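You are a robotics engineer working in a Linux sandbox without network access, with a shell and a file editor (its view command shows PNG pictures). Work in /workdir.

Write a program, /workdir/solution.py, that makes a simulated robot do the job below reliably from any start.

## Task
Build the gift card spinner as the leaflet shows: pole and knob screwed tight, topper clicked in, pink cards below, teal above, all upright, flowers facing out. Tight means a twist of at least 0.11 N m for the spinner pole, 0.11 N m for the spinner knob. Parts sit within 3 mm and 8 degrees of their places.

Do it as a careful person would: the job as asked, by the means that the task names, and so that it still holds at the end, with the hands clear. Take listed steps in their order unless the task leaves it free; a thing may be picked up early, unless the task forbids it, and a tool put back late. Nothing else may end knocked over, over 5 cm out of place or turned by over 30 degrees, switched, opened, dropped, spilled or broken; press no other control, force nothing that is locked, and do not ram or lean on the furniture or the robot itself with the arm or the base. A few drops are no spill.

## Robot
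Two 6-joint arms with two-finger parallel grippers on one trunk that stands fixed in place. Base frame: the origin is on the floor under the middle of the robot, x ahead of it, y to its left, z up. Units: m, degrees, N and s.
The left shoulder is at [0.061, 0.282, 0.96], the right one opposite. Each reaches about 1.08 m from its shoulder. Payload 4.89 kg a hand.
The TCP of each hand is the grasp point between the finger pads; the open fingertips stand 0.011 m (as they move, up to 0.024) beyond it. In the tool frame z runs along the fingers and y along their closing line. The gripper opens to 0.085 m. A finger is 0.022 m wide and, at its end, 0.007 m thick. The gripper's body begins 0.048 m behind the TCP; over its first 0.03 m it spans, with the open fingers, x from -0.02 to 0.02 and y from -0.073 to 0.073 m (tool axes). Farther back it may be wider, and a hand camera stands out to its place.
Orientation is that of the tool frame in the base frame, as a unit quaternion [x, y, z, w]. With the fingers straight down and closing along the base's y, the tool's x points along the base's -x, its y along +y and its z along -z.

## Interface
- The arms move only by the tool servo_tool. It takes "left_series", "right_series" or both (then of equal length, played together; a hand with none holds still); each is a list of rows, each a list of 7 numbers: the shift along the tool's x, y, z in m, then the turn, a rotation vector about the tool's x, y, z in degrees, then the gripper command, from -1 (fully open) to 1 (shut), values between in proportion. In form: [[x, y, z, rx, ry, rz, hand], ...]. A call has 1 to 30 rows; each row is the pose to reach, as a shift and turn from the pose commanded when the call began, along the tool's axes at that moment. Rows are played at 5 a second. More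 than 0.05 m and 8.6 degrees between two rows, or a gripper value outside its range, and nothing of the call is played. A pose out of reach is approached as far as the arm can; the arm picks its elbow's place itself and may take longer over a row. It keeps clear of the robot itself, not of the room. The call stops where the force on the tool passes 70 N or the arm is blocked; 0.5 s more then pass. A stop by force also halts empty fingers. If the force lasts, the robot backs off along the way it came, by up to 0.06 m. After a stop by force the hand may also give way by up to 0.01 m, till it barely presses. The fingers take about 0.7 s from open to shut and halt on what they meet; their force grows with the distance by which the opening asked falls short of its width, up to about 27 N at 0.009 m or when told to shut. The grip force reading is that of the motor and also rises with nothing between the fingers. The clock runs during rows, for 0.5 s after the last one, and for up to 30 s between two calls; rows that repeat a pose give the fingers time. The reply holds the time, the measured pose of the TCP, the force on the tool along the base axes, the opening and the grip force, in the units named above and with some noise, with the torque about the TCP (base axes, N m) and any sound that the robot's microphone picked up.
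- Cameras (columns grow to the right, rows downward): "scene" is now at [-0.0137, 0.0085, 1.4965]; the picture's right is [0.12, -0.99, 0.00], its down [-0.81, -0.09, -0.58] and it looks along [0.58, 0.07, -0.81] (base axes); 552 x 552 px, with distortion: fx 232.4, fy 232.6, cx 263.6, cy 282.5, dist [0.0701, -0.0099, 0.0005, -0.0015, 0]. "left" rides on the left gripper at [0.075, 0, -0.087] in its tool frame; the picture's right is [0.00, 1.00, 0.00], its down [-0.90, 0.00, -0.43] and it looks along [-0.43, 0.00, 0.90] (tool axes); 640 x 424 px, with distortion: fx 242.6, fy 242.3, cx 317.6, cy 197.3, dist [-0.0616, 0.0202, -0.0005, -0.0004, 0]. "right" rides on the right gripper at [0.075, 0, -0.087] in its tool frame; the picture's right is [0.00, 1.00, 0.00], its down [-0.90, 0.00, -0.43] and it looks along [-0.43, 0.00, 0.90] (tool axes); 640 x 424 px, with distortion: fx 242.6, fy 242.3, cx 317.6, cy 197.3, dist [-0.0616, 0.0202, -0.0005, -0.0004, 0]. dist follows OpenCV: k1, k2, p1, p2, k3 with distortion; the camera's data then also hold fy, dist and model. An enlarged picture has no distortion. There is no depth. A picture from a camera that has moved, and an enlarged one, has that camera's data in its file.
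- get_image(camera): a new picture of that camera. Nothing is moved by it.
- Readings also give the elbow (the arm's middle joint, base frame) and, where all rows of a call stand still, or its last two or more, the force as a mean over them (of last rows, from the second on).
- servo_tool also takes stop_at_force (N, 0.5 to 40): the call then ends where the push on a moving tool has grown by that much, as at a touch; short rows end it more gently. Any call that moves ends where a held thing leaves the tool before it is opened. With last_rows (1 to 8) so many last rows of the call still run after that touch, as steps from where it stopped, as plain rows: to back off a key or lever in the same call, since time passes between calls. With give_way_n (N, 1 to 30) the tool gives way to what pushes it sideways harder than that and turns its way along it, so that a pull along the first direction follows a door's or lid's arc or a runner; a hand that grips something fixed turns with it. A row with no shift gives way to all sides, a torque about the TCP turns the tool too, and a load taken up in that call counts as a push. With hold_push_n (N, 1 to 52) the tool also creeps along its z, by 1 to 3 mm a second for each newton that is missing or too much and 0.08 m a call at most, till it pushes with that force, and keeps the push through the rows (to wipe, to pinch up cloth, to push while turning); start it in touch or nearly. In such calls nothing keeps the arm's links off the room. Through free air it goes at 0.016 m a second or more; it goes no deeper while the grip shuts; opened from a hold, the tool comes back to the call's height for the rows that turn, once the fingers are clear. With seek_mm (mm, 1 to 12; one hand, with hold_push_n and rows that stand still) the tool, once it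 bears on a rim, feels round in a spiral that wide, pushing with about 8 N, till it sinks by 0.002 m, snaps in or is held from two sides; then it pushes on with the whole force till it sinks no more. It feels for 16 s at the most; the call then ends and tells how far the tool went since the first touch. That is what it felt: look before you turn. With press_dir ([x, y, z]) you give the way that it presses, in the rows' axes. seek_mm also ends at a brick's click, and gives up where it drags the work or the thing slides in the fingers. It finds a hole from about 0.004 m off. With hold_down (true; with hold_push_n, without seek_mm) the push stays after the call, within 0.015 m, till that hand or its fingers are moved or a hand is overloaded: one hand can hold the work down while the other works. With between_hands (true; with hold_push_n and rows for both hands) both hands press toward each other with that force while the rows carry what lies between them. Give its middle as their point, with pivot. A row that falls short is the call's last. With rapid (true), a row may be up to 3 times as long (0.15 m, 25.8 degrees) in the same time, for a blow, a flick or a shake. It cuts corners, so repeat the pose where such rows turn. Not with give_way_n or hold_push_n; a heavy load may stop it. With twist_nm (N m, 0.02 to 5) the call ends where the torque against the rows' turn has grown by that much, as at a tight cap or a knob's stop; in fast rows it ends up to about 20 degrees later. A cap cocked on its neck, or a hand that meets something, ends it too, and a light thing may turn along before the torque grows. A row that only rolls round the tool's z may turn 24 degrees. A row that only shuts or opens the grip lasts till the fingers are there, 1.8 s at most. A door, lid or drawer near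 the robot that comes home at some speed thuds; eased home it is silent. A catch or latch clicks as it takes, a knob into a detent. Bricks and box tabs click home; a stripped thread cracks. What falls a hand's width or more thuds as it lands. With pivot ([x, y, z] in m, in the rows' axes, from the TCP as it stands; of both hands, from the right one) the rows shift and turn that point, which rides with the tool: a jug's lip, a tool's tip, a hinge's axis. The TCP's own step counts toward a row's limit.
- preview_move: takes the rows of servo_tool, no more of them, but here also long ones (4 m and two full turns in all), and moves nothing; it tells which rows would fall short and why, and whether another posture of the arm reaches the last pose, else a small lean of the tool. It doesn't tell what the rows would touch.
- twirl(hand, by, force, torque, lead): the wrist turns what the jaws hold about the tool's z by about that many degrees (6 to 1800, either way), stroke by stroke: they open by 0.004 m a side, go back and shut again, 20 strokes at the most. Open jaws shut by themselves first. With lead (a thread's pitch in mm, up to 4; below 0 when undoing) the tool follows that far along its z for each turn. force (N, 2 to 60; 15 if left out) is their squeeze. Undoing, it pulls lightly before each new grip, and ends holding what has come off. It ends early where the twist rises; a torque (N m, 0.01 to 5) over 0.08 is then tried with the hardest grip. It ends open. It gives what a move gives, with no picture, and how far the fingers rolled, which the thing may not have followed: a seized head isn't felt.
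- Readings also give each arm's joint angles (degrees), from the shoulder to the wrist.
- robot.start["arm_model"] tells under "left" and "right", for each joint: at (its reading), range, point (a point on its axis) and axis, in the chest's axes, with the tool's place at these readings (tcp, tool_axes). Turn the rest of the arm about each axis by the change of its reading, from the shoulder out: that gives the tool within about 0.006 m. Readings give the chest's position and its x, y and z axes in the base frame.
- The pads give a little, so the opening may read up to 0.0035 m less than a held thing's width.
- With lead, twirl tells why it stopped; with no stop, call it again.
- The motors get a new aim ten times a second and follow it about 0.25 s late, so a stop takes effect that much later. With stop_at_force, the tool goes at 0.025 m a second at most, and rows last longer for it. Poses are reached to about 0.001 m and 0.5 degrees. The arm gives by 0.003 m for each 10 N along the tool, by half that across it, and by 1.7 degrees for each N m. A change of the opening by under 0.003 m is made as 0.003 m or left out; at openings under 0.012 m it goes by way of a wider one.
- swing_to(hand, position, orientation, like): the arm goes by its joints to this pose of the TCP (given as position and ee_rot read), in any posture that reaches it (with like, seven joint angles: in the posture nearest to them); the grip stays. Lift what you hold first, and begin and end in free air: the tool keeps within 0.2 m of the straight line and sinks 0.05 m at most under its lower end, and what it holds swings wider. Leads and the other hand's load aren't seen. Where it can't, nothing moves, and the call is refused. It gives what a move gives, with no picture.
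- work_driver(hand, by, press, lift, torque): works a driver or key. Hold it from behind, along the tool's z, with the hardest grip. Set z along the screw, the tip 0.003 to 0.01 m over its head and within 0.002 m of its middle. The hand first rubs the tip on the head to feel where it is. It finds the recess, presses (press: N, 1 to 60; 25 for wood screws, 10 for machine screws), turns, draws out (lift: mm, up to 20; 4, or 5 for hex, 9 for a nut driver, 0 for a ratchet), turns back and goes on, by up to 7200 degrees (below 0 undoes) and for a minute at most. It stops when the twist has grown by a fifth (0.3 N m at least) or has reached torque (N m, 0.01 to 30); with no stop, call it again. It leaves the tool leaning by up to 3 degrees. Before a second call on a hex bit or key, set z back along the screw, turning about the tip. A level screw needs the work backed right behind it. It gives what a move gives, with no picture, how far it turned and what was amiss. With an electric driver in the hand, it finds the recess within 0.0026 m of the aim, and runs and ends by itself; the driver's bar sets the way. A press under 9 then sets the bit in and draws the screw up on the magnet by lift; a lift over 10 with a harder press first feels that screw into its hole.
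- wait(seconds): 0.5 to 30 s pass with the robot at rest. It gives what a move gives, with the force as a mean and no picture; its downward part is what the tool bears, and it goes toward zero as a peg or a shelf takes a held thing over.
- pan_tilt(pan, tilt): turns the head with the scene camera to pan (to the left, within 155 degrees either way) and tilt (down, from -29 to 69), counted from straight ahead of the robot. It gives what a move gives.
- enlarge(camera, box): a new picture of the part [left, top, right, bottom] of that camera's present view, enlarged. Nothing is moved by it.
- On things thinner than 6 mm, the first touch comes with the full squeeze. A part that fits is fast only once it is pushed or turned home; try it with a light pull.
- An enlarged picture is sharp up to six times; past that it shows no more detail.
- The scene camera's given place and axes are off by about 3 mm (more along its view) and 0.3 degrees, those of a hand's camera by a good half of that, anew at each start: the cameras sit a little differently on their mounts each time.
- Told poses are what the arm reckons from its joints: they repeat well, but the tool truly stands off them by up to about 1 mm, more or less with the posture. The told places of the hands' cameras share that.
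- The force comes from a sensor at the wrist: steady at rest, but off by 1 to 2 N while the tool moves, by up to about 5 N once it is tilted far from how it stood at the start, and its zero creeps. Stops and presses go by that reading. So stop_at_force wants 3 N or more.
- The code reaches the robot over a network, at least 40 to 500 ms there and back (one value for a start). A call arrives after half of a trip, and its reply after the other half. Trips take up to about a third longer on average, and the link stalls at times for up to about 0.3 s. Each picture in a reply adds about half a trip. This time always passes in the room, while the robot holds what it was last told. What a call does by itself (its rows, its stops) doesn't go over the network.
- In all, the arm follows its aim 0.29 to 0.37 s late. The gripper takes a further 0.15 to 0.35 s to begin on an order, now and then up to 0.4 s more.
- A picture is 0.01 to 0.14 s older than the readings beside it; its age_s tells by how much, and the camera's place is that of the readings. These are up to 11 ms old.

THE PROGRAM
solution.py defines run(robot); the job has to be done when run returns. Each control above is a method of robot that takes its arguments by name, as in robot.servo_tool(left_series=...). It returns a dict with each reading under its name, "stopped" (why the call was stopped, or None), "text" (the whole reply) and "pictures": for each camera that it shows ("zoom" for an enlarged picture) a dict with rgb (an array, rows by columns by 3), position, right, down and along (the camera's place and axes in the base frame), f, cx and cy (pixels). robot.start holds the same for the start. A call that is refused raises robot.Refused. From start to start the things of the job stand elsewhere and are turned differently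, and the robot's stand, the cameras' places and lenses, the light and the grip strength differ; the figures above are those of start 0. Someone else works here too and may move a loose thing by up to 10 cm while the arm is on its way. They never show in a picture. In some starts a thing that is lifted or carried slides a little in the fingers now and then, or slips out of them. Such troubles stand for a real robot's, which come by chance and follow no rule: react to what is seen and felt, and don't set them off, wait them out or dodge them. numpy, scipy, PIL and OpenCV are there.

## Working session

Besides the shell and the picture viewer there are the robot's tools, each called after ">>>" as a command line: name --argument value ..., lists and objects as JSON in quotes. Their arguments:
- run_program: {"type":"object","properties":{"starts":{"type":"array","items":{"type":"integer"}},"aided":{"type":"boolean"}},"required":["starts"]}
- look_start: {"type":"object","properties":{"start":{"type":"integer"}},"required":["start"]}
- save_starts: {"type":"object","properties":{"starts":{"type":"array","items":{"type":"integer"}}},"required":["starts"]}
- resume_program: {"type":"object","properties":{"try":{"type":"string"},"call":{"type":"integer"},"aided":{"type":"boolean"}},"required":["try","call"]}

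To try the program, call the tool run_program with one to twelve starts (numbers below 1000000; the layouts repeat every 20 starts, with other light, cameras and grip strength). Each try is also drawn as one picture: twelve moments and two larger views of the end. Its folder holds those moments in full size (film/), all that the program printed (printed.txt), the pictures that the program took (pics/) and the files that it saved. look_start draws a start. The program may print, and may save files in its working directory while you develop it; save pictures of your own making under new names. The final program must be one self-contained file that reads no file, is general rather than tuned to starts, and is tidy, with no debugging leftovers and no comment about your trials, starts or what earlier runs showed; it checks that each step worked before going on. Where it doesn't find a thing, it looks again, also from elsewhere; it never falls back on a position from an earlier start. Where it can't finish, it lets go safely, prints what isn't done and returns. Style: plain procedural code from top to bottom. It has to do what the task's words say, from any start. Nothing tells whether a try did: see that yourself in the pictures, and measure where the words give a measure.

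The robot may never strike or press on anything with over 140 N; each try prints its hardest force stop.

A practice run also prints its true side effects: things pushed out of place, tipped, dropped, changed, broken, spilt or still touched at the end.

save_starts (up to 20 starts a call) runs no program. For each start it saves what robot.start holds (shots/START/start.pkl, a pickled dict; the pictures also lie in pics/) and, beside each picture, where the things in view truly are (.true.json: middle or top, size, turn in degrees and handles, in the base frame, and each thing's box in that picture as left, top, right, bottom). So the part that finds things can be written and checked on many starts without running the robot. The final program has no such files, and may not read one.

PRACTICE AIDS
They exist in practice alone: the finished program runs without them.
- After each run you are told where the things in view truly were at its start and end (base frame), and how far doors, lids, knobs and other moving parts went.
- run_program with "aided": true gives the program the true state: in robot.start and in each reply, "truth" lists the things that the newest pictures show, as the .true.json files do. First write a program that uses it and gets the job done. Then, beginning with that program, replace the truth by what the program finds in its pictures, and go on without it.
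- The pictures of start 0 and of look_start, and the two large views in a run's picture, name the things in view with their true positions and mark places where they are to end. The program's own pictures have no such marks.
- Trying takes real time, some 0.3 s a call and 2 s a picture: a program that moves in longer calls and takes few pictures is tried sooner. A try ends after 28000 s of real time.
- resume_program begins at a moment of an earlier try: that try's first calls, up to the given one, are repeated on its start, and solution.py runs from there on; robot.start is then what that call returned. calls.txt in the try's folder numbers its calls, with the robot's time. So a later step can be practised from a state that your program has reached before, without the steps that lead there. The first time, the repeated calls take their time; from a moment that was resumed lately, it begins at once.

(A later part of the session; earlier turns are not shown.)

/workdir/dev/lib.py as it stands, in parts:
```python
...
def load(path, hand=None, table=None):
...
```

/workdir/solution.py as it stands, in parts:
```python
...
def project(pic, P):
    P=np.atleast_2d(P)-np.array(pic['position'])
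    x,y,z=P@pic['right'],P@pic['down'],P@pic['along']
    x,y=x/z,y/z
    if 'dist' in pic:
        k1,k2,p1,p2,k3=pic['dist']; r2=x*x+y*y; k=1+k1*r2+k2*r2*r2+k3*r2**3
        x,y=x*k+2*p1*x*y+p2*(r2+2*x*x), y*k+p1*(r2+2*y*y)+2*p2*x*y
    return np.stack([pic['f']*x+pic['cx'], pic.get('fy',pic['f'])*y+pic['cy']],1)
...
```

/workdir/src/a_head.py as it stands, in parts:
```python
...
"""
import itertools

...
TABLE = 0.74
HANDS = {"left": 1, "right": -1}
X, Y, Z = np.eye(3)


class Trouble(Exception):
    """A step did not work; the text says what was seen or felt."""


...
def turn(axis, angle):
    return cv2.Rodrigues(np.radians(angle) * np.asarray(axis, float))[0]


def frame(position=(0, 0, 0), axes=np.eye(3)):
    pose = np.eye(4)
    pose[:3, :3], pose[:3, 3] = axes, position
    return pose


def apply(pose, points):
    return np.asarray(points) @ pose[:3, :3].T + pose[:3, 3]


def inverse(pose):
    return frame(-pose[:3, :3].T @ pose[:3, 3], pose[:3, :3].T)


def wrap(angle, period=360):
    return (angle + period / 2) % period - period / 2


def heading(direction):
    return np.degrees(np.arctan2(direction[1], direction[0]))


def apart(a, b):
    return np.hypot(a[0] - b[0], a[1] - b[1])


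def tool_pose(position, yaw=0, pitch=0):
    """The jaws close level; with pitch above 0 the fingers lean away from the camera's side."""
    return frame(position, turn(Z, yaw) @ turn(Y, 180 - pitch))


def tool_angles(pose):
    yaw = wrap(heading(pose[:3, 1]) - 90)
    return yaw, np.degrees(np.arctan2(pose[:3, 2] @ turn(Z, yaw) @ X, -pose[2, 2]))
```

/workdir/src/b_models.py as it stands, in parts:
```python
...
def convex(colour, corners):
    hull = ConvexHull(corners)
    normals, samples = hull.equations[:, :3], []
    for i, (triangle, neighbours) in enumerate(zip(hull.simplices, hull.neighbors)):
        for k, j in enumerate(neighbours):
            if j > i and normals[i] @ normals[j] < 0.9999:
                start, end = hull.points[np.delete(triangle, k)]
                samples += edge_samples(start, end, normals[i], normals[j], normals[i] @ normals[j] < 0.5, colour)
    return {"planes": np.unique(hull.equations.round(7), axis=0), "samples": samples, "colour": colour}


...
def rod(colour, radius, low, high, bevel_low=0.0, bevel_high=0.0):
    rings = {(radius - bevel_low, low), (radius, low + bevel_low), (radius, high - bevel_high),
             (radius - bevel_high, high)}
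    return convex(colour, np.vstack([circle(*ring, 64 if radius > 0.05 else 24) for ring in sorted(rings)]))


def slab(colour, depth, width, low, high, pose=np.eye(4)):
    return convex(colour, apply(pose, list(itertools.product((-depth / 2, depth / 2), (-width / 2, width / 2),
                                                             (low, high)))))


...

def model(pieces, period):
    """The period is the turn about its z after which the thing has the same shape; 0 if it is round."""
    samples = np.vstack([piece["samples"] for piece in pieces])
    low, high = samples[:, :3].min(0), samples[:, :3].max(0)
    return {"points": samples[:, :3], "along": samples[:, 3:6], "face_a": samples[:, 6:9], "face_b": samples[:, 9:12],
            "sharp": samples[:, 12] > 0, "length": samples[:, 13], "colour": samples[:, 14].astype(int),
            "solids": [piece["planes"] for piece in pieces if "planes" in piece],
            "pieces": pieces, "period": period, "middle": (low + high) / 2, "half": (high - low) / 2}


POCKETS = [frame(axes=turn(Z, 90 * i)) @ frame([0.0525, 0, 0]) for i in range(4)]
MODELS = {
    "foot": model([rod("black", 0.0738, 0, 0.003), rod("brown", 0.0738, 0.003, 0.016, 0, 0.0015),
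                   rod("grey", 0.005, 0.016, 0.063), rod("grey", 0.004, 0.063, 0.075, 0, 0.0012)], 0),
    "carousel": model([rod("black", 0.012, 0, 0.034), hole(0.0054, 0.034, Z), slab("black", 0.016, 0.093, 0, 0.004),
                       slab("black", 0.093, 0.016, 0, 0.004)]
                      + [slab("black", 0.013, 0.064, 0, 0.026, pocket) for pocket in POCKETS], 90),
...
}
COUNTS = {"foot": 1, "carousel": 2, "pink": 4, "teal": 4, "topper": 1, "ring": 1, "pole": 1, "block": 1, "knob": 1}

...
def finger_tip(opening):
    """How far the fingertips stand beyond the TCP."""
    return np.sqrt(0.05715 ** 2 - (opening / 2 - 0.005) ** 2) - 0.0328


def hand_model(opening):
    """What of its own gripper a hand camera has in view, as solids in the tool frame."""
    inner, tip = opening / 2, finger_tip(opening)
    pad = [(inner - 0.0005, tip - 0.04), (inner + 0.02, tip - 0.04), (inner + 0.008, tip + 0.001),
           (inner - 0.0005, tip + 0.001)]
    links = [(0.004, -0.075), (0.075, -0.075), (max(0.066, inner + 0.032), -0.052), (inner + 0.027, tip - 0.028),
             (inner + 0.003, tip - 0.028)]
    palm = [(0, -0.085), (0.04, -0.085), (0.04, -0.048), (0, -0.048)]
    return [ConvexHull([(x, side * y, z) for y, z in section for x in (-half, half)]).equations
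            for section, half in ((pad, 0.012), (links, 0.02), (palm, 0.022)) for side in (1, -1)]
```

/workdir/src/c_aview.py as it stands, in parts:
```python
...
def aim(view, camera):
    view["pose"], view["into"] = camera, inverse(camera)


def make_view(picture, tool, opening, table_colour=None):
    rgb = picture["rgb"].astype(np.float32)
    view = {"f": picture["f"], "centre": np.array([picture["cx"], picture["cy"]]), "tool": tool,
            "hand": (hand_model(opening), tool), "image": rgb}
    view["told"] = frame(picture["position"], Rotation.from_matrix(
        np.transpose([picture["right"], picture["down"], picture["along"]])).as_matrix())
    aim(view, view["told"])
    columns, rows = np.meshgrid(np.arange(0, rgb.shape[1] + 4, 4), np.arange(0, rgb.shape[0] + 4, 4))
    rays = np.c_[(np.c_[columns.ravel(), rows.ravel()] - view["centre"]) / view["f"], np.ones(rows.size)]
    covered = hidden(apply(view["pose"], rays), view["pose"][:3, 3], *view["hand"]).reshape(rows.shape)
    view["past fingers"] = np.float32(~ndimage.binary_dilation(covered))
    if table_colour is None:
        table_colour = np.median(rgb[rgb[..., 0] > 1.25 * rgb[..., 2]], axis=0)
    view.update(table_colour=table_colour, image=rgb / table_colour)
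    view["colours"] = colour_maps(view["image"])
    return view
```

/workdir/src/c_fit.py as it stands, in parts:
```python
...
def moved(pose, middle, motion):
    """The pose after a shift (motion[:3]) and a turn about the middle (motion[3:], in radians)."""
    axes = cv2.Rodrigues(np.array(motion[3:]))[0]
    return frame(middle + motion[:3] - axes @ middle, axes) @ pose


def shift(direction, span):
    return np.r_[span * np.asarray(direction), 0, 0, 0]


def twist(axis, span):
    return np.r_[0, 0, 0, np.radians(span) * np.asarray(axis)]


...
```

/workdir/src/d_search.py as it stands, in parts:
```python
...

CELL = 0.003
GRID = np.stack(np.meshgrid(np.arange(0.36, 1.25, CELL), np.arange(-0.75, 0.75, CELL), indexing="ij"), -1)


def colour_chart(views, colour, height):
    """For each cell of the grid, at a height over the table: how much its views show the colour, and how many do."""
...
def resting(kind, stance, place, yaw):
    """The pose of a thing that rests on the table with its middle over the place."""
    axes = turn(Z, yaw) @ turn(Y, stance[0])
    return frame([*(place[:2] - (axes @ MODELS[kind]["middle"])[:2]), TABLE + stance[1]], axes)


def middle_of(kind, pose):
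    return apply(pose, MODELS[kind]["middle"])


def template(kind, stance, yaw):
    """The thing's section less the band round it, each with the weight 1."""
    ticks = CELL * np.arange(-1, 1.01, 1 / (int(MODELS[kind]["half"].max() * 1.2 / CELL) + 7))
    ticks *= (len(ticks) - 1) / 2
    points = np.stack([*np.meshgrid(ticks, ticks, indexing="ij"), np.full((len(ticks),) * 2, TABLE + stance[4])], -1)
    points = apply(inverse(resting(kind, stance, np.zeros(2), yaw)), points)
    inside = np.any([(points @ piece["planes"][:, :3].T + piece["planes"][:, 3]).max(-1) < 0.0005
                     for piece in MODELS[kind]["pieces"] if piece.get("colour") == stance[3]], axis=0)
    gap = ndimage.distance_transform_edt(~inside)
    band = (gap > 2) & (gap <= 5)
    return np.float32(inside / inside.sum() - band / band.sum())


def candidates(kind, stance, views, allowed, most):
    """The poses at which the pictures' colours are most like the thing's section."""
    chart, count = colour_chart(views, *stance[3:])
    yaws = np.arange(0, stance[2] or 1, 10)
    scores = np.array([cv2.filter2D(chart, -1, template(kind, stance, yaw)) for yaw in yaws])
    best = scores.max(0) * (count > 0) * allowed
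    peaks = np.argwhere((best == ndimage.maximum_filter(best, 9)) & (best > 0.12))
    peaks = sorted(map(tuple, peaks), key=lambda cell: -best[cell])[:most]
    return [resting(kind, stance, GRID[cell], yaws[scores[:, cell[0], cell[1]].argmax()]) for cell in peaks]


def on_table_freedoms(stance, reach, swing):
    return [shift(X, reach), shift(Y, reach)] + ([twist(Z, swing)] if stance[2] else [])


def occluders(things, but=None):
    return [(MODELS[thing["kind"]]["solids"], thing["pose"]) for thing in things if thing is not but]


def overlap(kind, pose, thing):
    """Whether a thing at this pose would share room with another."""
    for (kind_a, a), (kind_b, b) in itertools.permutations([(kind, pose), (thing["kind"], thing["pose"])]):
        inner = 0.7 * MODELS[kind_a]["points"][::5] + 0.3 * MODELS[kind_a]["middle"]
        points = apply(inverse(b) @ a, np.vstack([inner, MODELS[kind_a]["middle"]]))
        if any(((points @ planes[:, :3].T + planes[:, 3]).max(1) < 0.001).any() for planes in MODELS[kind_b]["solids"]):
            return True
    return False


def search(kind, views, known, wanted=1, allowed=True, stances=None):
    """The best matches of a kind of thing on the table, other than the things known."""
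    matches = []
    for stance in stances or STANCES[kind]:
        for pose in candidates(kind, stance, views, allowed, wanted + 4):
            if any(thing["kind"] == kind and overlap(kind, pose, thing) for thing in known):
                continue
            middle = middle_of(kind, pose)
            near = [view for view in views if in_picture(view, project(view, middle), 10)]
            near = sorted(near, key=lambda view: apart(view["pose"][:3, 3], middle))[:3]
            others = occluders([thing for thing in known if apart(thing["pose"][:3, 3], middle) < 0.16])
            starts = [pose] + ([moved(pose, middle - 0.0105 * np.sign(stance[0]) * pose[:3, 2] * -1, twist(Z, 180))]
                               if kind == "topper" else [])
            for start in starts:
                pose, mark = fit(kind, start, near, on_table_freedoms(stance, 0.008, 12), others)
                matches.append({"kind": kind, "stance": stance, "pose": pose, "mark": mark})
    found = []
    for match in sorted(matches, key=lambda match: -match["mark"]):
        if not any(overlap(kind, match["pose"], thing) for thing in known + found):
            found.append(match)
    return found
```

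View /workdir/m.png

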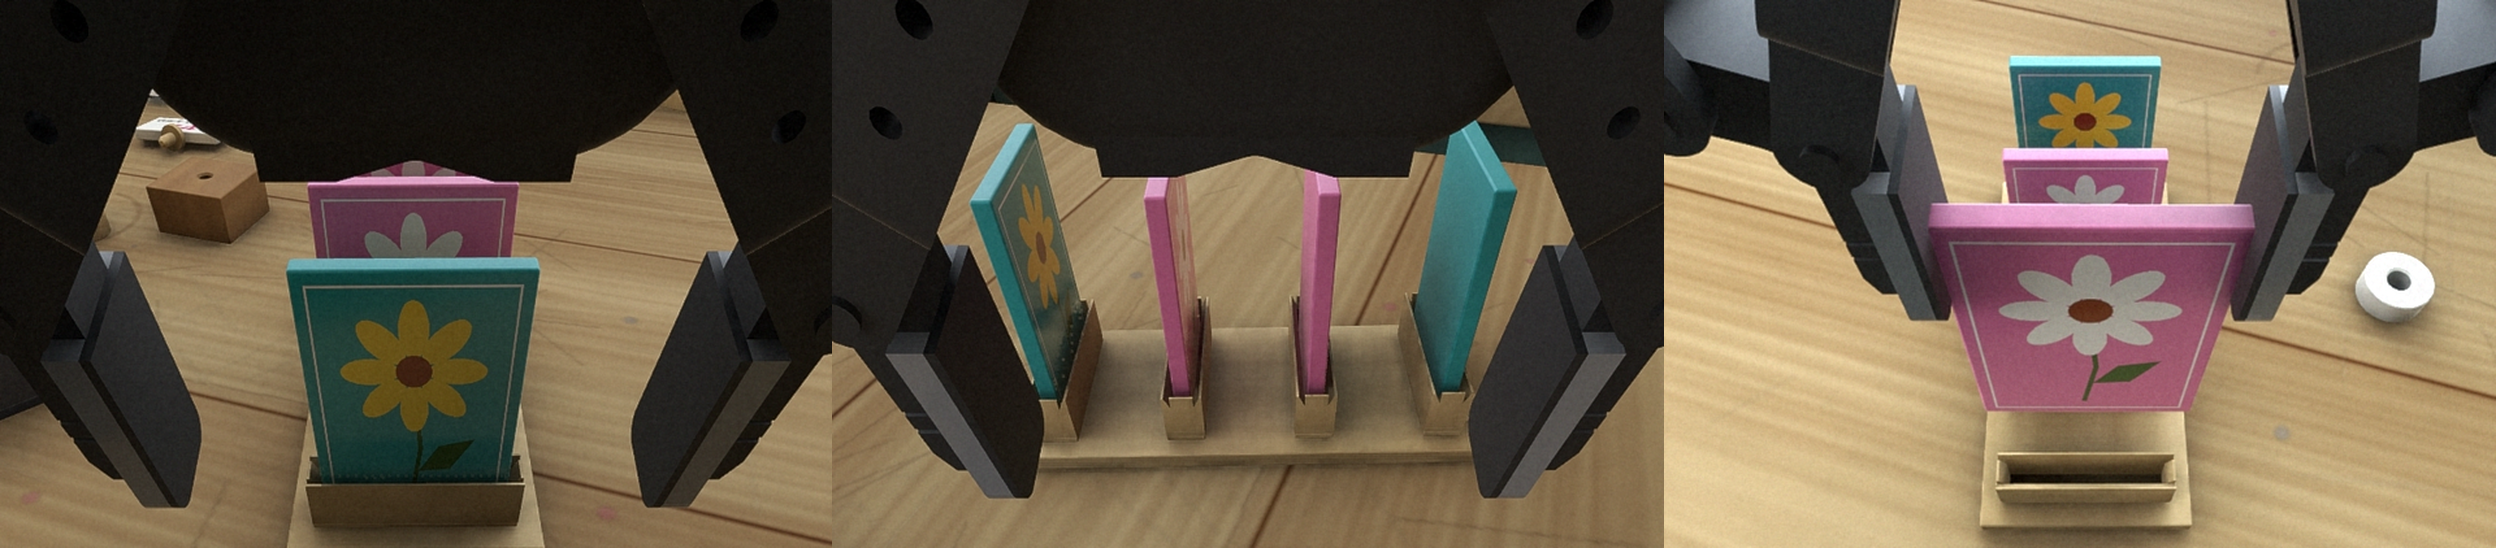

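```bash
cd /workdir && df -h . | tail -1 && ls runs/010_start1/pics | head -20 && head -5 runs/010_start1/calls.txt | cut -c1-200 && python - <<'EOF'
p='/workdir/src/b_models.py'; s=open(p).read()
s=s.replace('''    return {"planes": np.unique(hull.equations.round(7), axis=0), "samples": samples, "colour": colour}''','''    return {"planes": np.unique(hull.equations.round(7), axis=0), "corners": hull.points[hull.vertices],
            "samples": samples, "colour": colour}''')
a=s.index('def model(pieces'); b=s.index('POCKETS =')
s=s[:a]+'''def model(pieces, period=360, probe_step=0.007):
    """The period is the turn about its z after which the thing has the same shape; 0 if it is round.
    Its edges serve to fit it to pictures; its probes and planes serve to measure gaps."""
    samples = np.vstack([piece["samples"] for piece in pieces])
    points, solids = samples[:, :3], [piece for piece in pieces if "planes" in piece]
    probes = np.vstack([points[np.unique(np.floor(points / probe_step), axis=0, return_index=True)[1]]]
                       + [solid["corners"][::1 + len(solid["corners"]) // 24] for solid in solids])
    low, high = points.min(0), points.max(0)
    return {"points": points, "along": samples[:, 3:6], "face_a": samples[:, 6:9], "face_b": samples[:, 9:12],
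            "sharp": samples[:, 12] > 0, "length": samples[:, 13], "colour": samples[:, 14].astype(int),
            "pieces": solids, "solids": [solid["planes"] for solid in solids], "probes": probes,
            "planes": np.vstack([solid["planes"] for solid in solids]),
            "starts": np.cumsum([0] + [len(solid["planes"]) for solid in solids[:-1]]), "period": period,
            "middle": (low + high) / 2, "radius": np.linalg.norm(points - (low + high) / 2, axis=1).max()}


def distances(shape, pose, points):
    """How far the points are outside a shape, at least; below 0 inside."""
    heights = apply(inverse(pose), points) @ shape["planes"][:, :3].T + shape["planes"][:, 3]
    return np.maximum.reduceat(heights, shape["starts"], axis=1).min(1)


def gap(shape_a, pose_a, shape_b, pose_b):
    rough = (np.linalg.norm(apply(pose_a, shape_a["middle"]) - apply(pose_b, shape_b["middle"]))
             - shape_a["radius"] - shape_b["radius"])
    if rough > 0.03:
        return rough
    return min(distances(shape_a, pose_a, apply(pose_b, shape_b["probes"])).min(),
               distances(shape_b, pose_b, apply(pose_a, shape_a["probes"])).min())


'''+s[b:]
s=s.replace('''COUNTS =''','''SLOT = model([slab("pale", 0.046, 0.08, -0.008, 0), slab("pale", 0.014, 0.065, 0, 0.016)])
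COUNTS =''')
a=s.index('def hand_model')
s=s[:a]+'''@functools.cache
def hand_model(millimetres):
    """The gripper at an opening, in the tool frame. The last two pieces, neck and camera, are never in view."""
    inner, tip = millimetres / 2000, finger_tip(millimetres / 1000)
    pad = [(inner, tip - 0.04), (inner + 0.018, tip - 0.04), (inner + 0.0075, tip), (inner, tip)]
    links = [(0.004, -0.08), (0.06, -0.08), (max(0.062, inner + 0.031), -0.055), (inner + 0.022, tip - 0.034),
             (inner + 0.007, tip - 0.034)]
    palm = [(0, -0.085), (0.038, -0.085), (0.038, -0.048), (0, -0.048)]
    pieces = [convex("black", [(x, side * y, z) for y, z in section for x in (-half, half)])
              for section, half in ((pad, 0.011), (links, 0.02), (palm, 0.02)) for side in (1, -1)]
    camera = frame([0.075, 0, -0.087], turn(Y, -25.6))
    return model(pieces + [rod("black", 0.04, -0.22, -0.078), slab("black", 0.048, 0.048, -0.03, 0.003, camera)],
                 probe_step=0.05)


'''
open(p,'w').write(s)
p='/workdir/src/a_head.py'; s=open(p).read()
s=s.replace('import itertools','import functools\nimport itertools').replace('X, Y, Z = np.eye(3)\n','''X, Y, Z = np.eye(3)
WIDE = 0.085

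# What the program knows: the robot, its last reading, the things and obstacles seen, and each hand's state.
STATE = {}
''')
open(p,'w').write(s)
p='/workdir/src/c_aview.py'; s=open(p).read()
s=s.replace('(hand_model(opening), tool)','(hand_model(round(opening * 1000))["solids"][:-2], tool)')
open(p,'w').write(s)
p='/workdir/src/d_search.py'; s=open(p).read()
a=s.index('def template'); b=s.index('def candidates')
s=s[:a]+'''def template(kind, stance, yaw):
    """The thing's section less the band round it, each with the weight 1."""
    cells = int(MODELS[kind]["radius"] / CELL) + 6
    ticks = CELL * np.arange(-cells, cells + 1)
    points = np.array([(x, y, TABLE + stance[4]) for x in ticks for y in ticks])
    points = apply(inverse(resting(kind, stance, np.zeros(2), yaw)), points)
    inside = np.any([(points @ piece["planes"][:, :3].T + piece["planes"][:, 3]).max(1) < 0.0005
                     for piece in MODELS[kind]["pieces"] if piece["colour"] == stance[3]], axis=0)
    steps = ndimage.distance_transform_edt(~inside.reshape(len(ticks), -1))
    band = (steps > 2) & (steps <= 5)
    return np.float32((steps == 0) / inside.sum() - band / band.sum())


'''+s[b:]
a=s.index('def overlap'); b=s.index('def search')
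s=s[:a]+'''def overlap(kind, pose, thing):
    """Whether a thing at this pose would share room with another."""
    return (gap(MODELS[kind], pose, MODELS[thing["kind"]], thing["pose"]) < -0.0015
            or np.linalg.norm(middle_of(kind, pose) - middle_of(thing["kind"], thing["pose"])) < 0.015)


'''+s[b:]
s=s.replace('''            starts = [pose] + ([moved(pose, middle - 0.0105 * np.sign(stance[0]) * pose[:3, 2] * -1, twist(Z, 180))]
                               if kind == "topper" else [])
''','''            starts = [pose] + [moved(pose, apply(pose, SIGN_MIDDLE), twist(Z, 180))] * (kind == "topper")
''')
s=s.replace('CELL = 0.003\n','CELL = 0.003\nSIGN_MIDDLE = 0.038 * Z\n')
s+='''def find_boards(views):
    """Large light things, such as the leaflet on its easel, as solids that lean away from the robot."""
    light = colour_chart(views, "grey", 0)[0] - colour_chart(views, "black", 0)[0]
    patches, count = ndimage.label(ndimage.binary_opening(light > 0.4, iterations=3))
    boards = []
    for i in range(count):
        points = GRID[patches == i + 1]
        if len(points) * CELL ** 2 > 0.005:
            rim = cv2.approxPolyDP(cv2.convexHull(np.float32(points)), 0.005, True)[:, 0]
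            corners = [(x + lean, y, z) for x, y in rim for lean, z in ((0, TABLE), (0.05, TABLE + 0.28))]
            boards.append((model([convex("white", corners)], probe_step=0.02), np.eye(4)))
    return boards


'''
open(p,'w').write(s)
EOF
cat > src/e_reach.py <<'EOF'
# ---------------------------------------------------------------- reach and clearance

MOST_STRETCH, MOST_ROLL = 0.811, 171


def arm_base(hand):
    return np.array([0.06, 0.42 * HANDS[hand], 0.96])


def arm_shape(hand, tool):
    """For a pose of the tool: points along the forearm and wrist, the arm's stretch, and the wrist's roll."""
    side, wrist = HANDS[hand], tool[:3, 3] - 0.242 * tool[:3, 2]
    swing = np.degrees(np.arcsin(0.131 / max(apart(wrist, arm_base(hand)), 0.14)))
    across = turn(Z, heading(wrist - arm_base(hand)) + side * swing) @ Y
    link = np.cross(tool[:3, 2], across)
    link /= np.linalg.norm(link)
    shoulder, knuckle = arm_base(hand) - 0.131 * side * across, wrist - 0.1 * link
    stretch = np.linalg.norm(knuckle - shoulder)
    chord, share = (knuckle - shoulder) / stretch, (0.425 ** 2 - 0.392 ** 2 + stretch ** 2) / (2 * stretch)
    elbow = shoulder + share * chord + np.sqrt(max(0.425 ** 2 - share ** 2, 0)) * np.cross(chord, across)
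    offset = 0.124 * side * across
    points = np.vstack([np.linspace(elbow, knuckle, 9) + offset, knuckle + offset / 2, knuckle, wrist])
    return points, stretch, np.degrees(np.arctan2(link @ tool[:3, 1], -link @ tool[:3, 0]))


def reaches(hand, tool, spare=0.0):
    _, stretch, roll = arm_shape(hand, tool)
    return 0.2 < stretch < MOST_STRETCH - spare and abs(roll) < MOST_ROLL - 600 * spare


def within_reach(hand, tool, spare=0.005):
    """The pose, drawn toward the arm's base as far as it has to be."""
    tool = tool.copy()
    for _ in range(60):
        if arm_shape(hand, tool)[1] > MOST_STRETCH - spare:
            tool[:3, 3] -= turn(Z, heading(tool[:3, 3] - arm_base(hand))) @ (0.005 * X)
    return tool


def obstacles(but=()):
    return STATE["fixtures"] + [(MODELS[thing["kind"]], thing["pose"]) for thing in STATE["things"]
                                if not any(thing is other for other in but) and thing.get("hand") is None]


def clearance(hand, tool, opening, around, load=None):
    """The least gap between the obstacles and the arm, the hand and its load (a shape and its pose in the tool)."""
    arm = arm_shape(hand, tool)[0]
    bodies = [(hand_model(round(opening * 1000)), tool)] + ([(load[0], tool @ load[1])] if load else [])
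    gaps = [arm[:, 2].min() - 0.058 - TABLE]
    for shape, pose in around:
        gaps += [gap(*body, shape, pose) for body in bodies]
        if np.linalg.norm(arm - apply(pose, shape["middle"]), axis=1).min() < shape["radius"] + 0.09:
            gaps.append(distances(shape, pose, arm).min() - 0.052)
    return min(gaps)


def height_over_table(shape, pose):
    return apply(pose, shape["probes"])[:, 2].min() - TABLE


def between(hand, start, end, step=0.045, swing=8.0):
    """Poses from one to another that set out and arrive gently; the wrist turns the way that its range allows."""
    yaws = [tool_angles(pose)[0] for pose in (start, end)]
    roll = arm_shape(hand, start)[2] - arm_shape(hand, end)[2]
    yaw = roll + wrap(yaws[1] - yaws[0] - roll)
    rest = Rotation.from_matrix(start[:3, :3].T @ turn(Z, -yaw) @ end[:3, :3]).as_rotvec()
    way = end[:3, 3] - start[:3, 3]
    rows = max(np.linalg.norm(way) / step, (abs(yaw) + np.degrees(np.linalg.norm(rest))) / swing)
    count = int(1.3 * rows) + 1
    shares = np.arange(1, count + 1) / count
    shares -= 0.29 * np.sin(2 * np.pi * shares) / (2 * np.pi)
    return [frame(start[:3, 3] + share * way, turn(Z, share * yaw) @ start[:3, :3] @ cv2.Rodrigues(share * rest)[0])
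            for share in shares]


def route(hand, start, goal, opening, around, load=None):
    """Poses that lead to the goal clear of everything, by as low a way as there is."""
    margin = min(0.025, *(0.7 * clearance(hand, pose, opening, around, load) - 0.001 for pose in (start, goal)))
    top = max(start[2, 3], goal[2, 3])
    for height in [None, *np.arange(top, max(top, 1.2) + 0.01, 0.035)]:
        stops = [start, goal]
        if height:
            stops[1:1] = [within_reach(hand, frame([*pose[:2, 3], height], pose[:3, :3]), 0.002) for pose in stops]
        legs = [(a, b) for a, b in zip(stops, stops[1:]) if not np.allclose(a, b, atol=1e-4)]
        if all(arm_shape(hand, pose)[1] < MOST_STRETCH + 0.003 and clearance(hand, pose, opening, around, load) > margin
               and height_over_table(hand_model(round(opening * 1000)), pose) > 0.001
               for leg in legs for pose in between(hand, *leg, 0.02, 10)):
            return [pose for leg in legs for pose in between(hand, *leg)]
    raise Trouble(f"the {hand} hand finds no free way")


EOF
cat > src/f_move.py <<'EOF'
# ---------------------------------------------------------------- moving and looking

def call(control, **arguments):
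    reply = getattr(STATE["robot"], control)(**arguments)
    if "left_position" in reply:
        STATE["reading"] = reply
    return reply


def tool_of(hand):
    reading = STATE["reading"]
    return frame(reading[hand + "_position"], Rotation.from_quat(reading[hand + "_ee_rot"]).as_matrix())


def width_of(hand):
    return min(STATE["reading"][hand + "_grip_width"], WIDE)


def load_of(hand):
    """The shape of what the hand holds, and its pose in the tool frame."""
    for thing in STATE["things"]:
        if thing.get("hand") == hand:
            return MODELS[thing["kind"]], thing["held"]
    return None


def play(hand, poses, **options):
    """Moves the tool through the poses. Gives the reason if the robot stopped on the way."""
    start, command = tool_of(hand), 1 - 2 * STATE[hand]["opening"] / WIDE
    while poses:
        count = 30 if len(poses) <= 23 else 20
        steps = [inverse(start) @ pose for pose in poses[:count]]
        rows = [[*step[:3, 3], *Rotation.from_matrix(step[:3, :3]).as_rotvec(degrees=True), command] for step in steps]
        stopped = call("servo_tool", **{hand + "_series": np.array(rows).tolist()}, **options)["stopped"]
        if stopped:
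            return stopped
        start, poses = poses[:count][-1], poses[count:]
    return None


def follow(hand, poses):
    """Moves through the poses and comes to rest at the last."""
    stopped = play(hand, poses + poses[-1:] * 2) if poses else None
    if stopped:
        raise Trouble(f"the {hand} hand was stopped: {stopped}")
    if poses and np.linalg.norm(tool_of(hand)[:3, 3] - poses[-1][:3, 3]) > 0.012:
        raise Trouble(f"the {hand} hand fell short of its goal")


def glide(hand, goal, step=0.03):
    follow(hand, between(hand, tool_of(hand), goal, step))


def settle(hand, goal):
    for _ in range(3):
        error = inverse(goal) @ tool_of(hand)
        if np.linalg.norm(error[:3, 3]) < 0.0003 and np.abs(error[:3, :3] - np.eye(3)).max() < 0.005:
            return
        glide(hand, goal, 0.015)


def travel(hand, goal):
    other = "left" if hand == "right" else "right"
    if apart(tool_of(other)[:3, 3], parking(other)[:3, 3]) > 0.02 and not np.allclose(goal, parking(hand)):
        travel(other, parking(other))
    follow(hand, route(hand, tool_of(hand), goal, width_of(hand), obstacles(), load_of(hand)))


def parking(hand):
    return tool_pose([0.42, 0.5 * HANDS[hand], 1.08])


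def set_opening(hand, opening):
    STATE[hand]["opening"] = min(opening, WIDE)
    play(hand, [tool_of(hand)])


def raised(pose, height):
    return frame(height * Z) @ pose


def camera_of(picture):
    axes = np.transpose([picture["right"], picture["down"], picture["along"]])
    return frame(picture["position"], Rotation.from_matrix(axes).as_matrix())


def look(hand, points=None):
    """An enlarged picture that takes in the points, or all that is seen before the fingers."""
    state, box = STATE[hand], [106, 0, 534, 284]
    if points is not None:
        pixels = project({**state["lens"], "into": inverse(tool_of(hand) @ state["camera"])}, points)
        middle = np.clip((pixels.min(0) + pixels.max(0)) / 2, [54, 36], [586, 388])
        half = np.maximum(0.55 * np.ptp(pixels, axis=0) + 12, [54, 36])
        box = [int(value) for value in np.clip([*middle - half, *middle + half], 0, [640, 424] * 2)]
    picture = call("enlarge", camera=hand, box=box)["pictures"]["zoom"]
    view = make_view(picture, tool_of(hand), width_of(hand), state["table colour"])
    view["side"], state["table colour"] = hand, view["table_colour"]
    aim(view, view["told"] @ state["correction"])
    return view


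def look_at(hand, kind, pose):
    return look(hand, apply(pose, MODELS[kind]["probes"]))


EOF
cat > src/g_survey.py <<'EOF'
# ---------------------------------------------------------------- getting to know the table

def view_from(hand, x, y, pitch=0, yaw=0, height=1.08):
    travel(hand, within_reach(hand, tool_pose([x, y * HANDS[hand], height], yaw, pitch)))
    return look(hand)


def survey():
    return [view_from(hand, *stand) for hand in HANDS for stand in ((0.58, 0.36, 5), (0.78, 0.3, 5), (0.66, 0.06, 0))]


def calibrate(hand, foot):
    """Finds how the hand's camera truly sits, from pictures of the foot with the wrist turned and raised."""
    ahead, views, places = heading(foot["pose"][:3, 3] - arm_base(hand)), [], []
    for yaw, height in ((-90, 1.03), (-90, 0.9), (0, 0.9), (90, 0.9), (90, 1.03)):
        tool = within_reach(hand, tool_pose([*foot["pose"][:2, 3], height], ahead + yaw), 0.02)
        while clearance(hand, tool, WIDE, obstacles()) < 0.015 and tool[0, 3] > 0.5:
            tool[0, 3] -= 0.01
        travel(hand, tool)
        views.append(look_at(hand, "foot", foot["pose"]))
        pose, mark = fit("foot", foot["pose"], views[-1:], [shift(axis, 0.009) for axis in (X, Y, Z)])
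        if mark < 0.42:
            return False
        places.append(pose[:3, 3])
    correction, rest = mounting_error(views, places)
    if rest < 0.002:
        STATE[hand]["correction"] = STATE[hand]["correction"] @ correction
    return rest < 0.002


def get_bearings():
    for hand in HANDS:
        for attempt in range(4):
            views = [view_from(hand, 0.66 + 0.04 * attempt, 0.06 + 0.05 * attempt), view_from(hand, 0.76, 0.1, 10)]
            STATE["fixtures"] = find_boards(views)
            feet = search("foot", views, [])
            if feet and feet[0]["mark"] > 0.3 and calibrate(hand, feet[0]):
                break
        else:
            raise Trouble("the foot is not to be found")


def begin(robot):
    STATE.update(robot=robot, reading=robot.start, things=[], fixtures=[])
    for hand in HANDS:
        picture = robot.start["pictures"][hand]
        STATE[hand] = {"opening": WIDE, "table colour": None, "correction": np.eye(4),
                       "lens": {"f": picture["f"], "centre": np.array([picture["cx"], picture["cy"]])},
                       "camera": inverse(tool_of(hand)) @ camera_of(picture)}


EOF
cat > dev/log.py <<'EOF'

# ================= dev logging
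import json as _json, time as _time, traceback as _tb
np.set_printoptions(precision=4, suppress=True, linewidth=200)
_LOG = {'n': 0, 'v': 0, 't0': _time.time()}
def log(*a):
    with open('log.txt', 'a') as f:
        print('[%d %.0fs]' % (_LOG['n'], STATE['reading'].get('time_s', 0) if STATE else 0), *a, file=f)
def brief(p): 
    y, pi = tool_angles(p); return '(%.4f %.4f %.4f y%.1f p%.1f)' % (*p[:3, 3], y, pi)
def tb(p): return '(%.4f %.4f %.4f x%.1f tilt%.1f/%.0f)' % (*p[:3, 3], heading(p[:3, 0]), np.degrees(np.arccos(np.clip(p[2, 2], -1, 1))), heading(p[:3, 2]))
_call = call
def call(control, **kw):
    _LOG['n'] += 1
    r = _call(control, **kw)
    _LOG['last'] = r
    extra = [l for l in r['text'].split('\n') if not l.startswith(('left_', 'right_', 'chest', 'head', 'time_s')) and 'joints allow' not in l and l.strip()]
    if control != 'enlarge' and (r['stopped'] or extra): log('   reply', control, r['stopped'], [e[:160] for e in extra], {k: v for k, v in r.items() if 'sound' in k})
    return r
_look = look
def look(hand, points=None):
    v = _look(hand, points); r = _LOG['last']
    d = {k: np.array(x).tolist() for k, x in r['pictures']['zoom'].items() if k not in ('rgb', 'model')}
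    d['read'] = {k: x for k, x in STATE['reading'].items() if k.startswith(('left_', 'right_', 'time'))}
    d.update(truth=r.get('truth'), side=hand, correction=STATE[hand]['correction'].tolist(), table=np.array(STATE[hand]['table colour']).tolist(), call=_LOG['n'])
    _LOG['v'] += 1; v['n'] = _LOG['n']
    _json.dump(d, open('v%03d.json' % _LOG['n'], 'w'))
    return v
_fit = fit
def fit(kind, pose, views, freedoms, others=(), **kw):
    q, m = _fit(kind, pose, views, freedoms, others, **kw)
    if not _LOG.get('quiet'):
        log('  fit', kind, [v.get('n') for v in views], tb(q), 'd', np.round((q - pose)[:3, 3] * 1000, 1), 'mark %.2f' % m)
        with open('fits.jsonl', 'a') as f: print(_json.dumps(dict(kind=kind, views=[v.get('n') for v in views], start=pose.tolist(), pose=q.tolist(), mark=m, freedoms=np.array(freedoms).tolist())), file=f)
    return q, m
_search = search
def search(kind, views, *a, **kw):
    _LOG['quiet'] = True
    f = _search(kind, views, *a, **kw)
    _LOG['quiet'] = False
    log('  search', kind, [v.get('n') for v in views], [(np.round(middle_of(kind, x['pose']), 3).tolist(), round(x['mark'], 2)) for x in f[:COUNTS[kind] + 1]])
    return f
_me = mounting_error
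def mounting_error(views, places):
    M, rest = _me(views, places)
    log('  mount', np.round(M[:3, 3] * 1000, 2), np.round(np.degrees(cv2.Rodrigues(M[:3, :3])[0].ravel()), 2), 'rest %.2f' % (rest * 1000))
    return M, rest
EOF
cat > build.sh <<'EOF'
#!/bin/sh
# build.sh            -> final solution.py
# build.sh dev [file] -> with logging (and another run())
cd /workdir
if [ "$1" = dev ]; then cat src/*.py dev/log.py $2 > solution.py; else cat src/*.py > solution.py; fi
python -m py_compile solution.py && wc -l solution.py
EOF
chmod +x build.sh
cat > dev/x2.py <<'EOF'
def run(robot):
    begin(robot)
    try:
        get_bearings()
        views = survey()
        STATE["fixtures"] = find_boards(views)
        for kind, n in COUNTS.items():
            STATE["things"] += search(kind, views, STATE["things"], n)[:n]
        done = set()
        for thing in STATE["things"]:
            kind = thing["kind"]
            if kind in done or kind in ("foot", "block", "teal"): continue
            m = middle_of(kind, thing["pose"])
            hand = "left" if m[1] > 0 else "right"
            ahead = heading(m - arm_base(hand))
            tools = [tool_pose([*m[:2], 0.91 if kind == "pole" else 0.87 if kind == "pink" else 0.83], ahead + y) for y in (-90, 30, 90)]
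            if not all(reaches(hand, t, 0.005) and clearance(hand, t, WIDE, obstacles()) > 0.008 for t in tools): continue
            done.add(kind)
            for t in tools:
                travel(hand, t)
                log('at', brief(tool_of(hand)), np.round((tool_of(hand) - t)[:3, 3] * 1000, 1))
                settle(hand, t)
                log('settled', np.round((tool_of(hand) - t)[:3, 3] * 1000, 1))
                fit(kind, thing["pose"], [look_at(hand, kind, thing["pose"])], on_table_freedoms(thing["stance"], 0.005, 6), occluders(STATE["things"], thing))
        for hand in HANDS: travel(hand, parking(hand))
    except Exception:
        log(_tb.format_exc()); print('failed')
EOF
./build.sh dev dev/x2.py
cat > dev/fake.py <<'EOF'
# offline check of reach model against the start readings
exec(open('/workdir/dev/lib.py').read())
import pickle
for s in (0,4,9):
    st=pickle.load(open(f'shots/{s}/start.pkl','rb')); STATE['reading']=st
    for h in HANDS:
        p,stretch,roll=arm_shape(h,tool_of(h)); print(p[0]-st[h+'_elbow'],stretch,roll,st[h+'_joint angles'][-1])
STATE.update(things=[],fixtures=[])
t0=time.time(); r=route('left',tool_of('left'),tool_pose([.7,0,.8],-150,30),.085,[(MODELS['foot'],frame([.7,.1,.74]))]); print(len(r),time.time()-t0)
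d=[inverse(a)@b for a,b in zip(r,r[1:])]; print(max(np.linalg.norm(x[:3,3]) for x in d),max(np.degrees(Rotation.from_matrix(x[:3,:3]).magnitude()) for x in d))
print({k:(len(m['probes']),len(m['planes'])) for k,m in MODELS.items()},len(hand_model(85)['probes']))
for r in ('runs/010_start1','runs/010_start10'):
    vs=[load(f'{r}/sv_{h}{i}',h) for h in HANDS for i in range(3)]
    for sh,_ in find_boards(vs): print(sh['pieces'][0]['corners'][sh['pieces'][0]['corners'][:,2]<.8][:,:2].round(2).tolist())
EOF
python dev/fake.py; python dev/t4.py 1
```

```text
/dev/vda        252G  1.7G   80G   3% /
000_left.json
000_left.png
000_right.json
000_right.png
000_scene.json
000_scene.png
005_zoom.json
005_zoom.png
007_zoom.json
007_zoom.png
010_zoom.json
010_zoom.png
014_zoom.json
014_zoom.png
016_zoom.json
016_zoom.png
019_zoom.json
019_zoom.png
1 2.3 s servo_tool
2 5.5 s servo_tool
3 7.7 s servo_tool
4 7.8 s enlarge
5 10.2 s servo_tool
814 solution.py
[ 0.0007 -0.0001 -0.0001] 0.5327834398462293 0.02342555723158135 -0.4
[ 0.0008  0.0005 -0.0001] 0.5072164803805422 11.435561726135361 11.1
[ 0.0005 -0.0005 -0.0003] 0.6037699571638371 -11.5222938973807 11.3
[0.0005 0.0006 0.0001] 0.5259119000576166 -9.817505570031432 -10.1
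[ 0.0006 -0.0008 -0.0001] 0.551466892164492 -13.028558251733275 12.6
[0.0009 0.0011 0.0003] 0.6074644382021644 -4.053143583259476 -4.3
30 0.027013540267944336
0.016023039701691364 6.571639064664139
{'foot': (346, 272), 'carousel': (368, 62), 'pink': (80, 6), 'teal': (80, 6), 'topper': (106, 82), 'ring': (64, 26), 'pole': (226, 102), 'block': (72, 6), 'knob': (112, 74)} 120
[[1.2, 0.38], [1.0, 0.36], [0.98, 0.35], [0.97, -0.05], [1.04, -0.12], [1.12, -0.17], [1.13, -0.17], [1.2, 0.11], [1.21, 0.37]]
[[1.11, 0.28], [1.1, 0.27], [1.08, 0.2], [1.04, -0.14], [1.15, -0.23], [1.2, -0.15], [1.21, 0.26], [1.19, 0.27]]
010_start1 |foo .49/.20 4,0 |car .57/.21 3,0 |pin!! .36/.27 21,73 |tea .52/.31 3,0 |top .65/.62 3,0 |rin .72/.00 1,0 |pol .43/.29 2,0 |blo .57/.30 0,0 |kno .68/.45 2,0 6s
```

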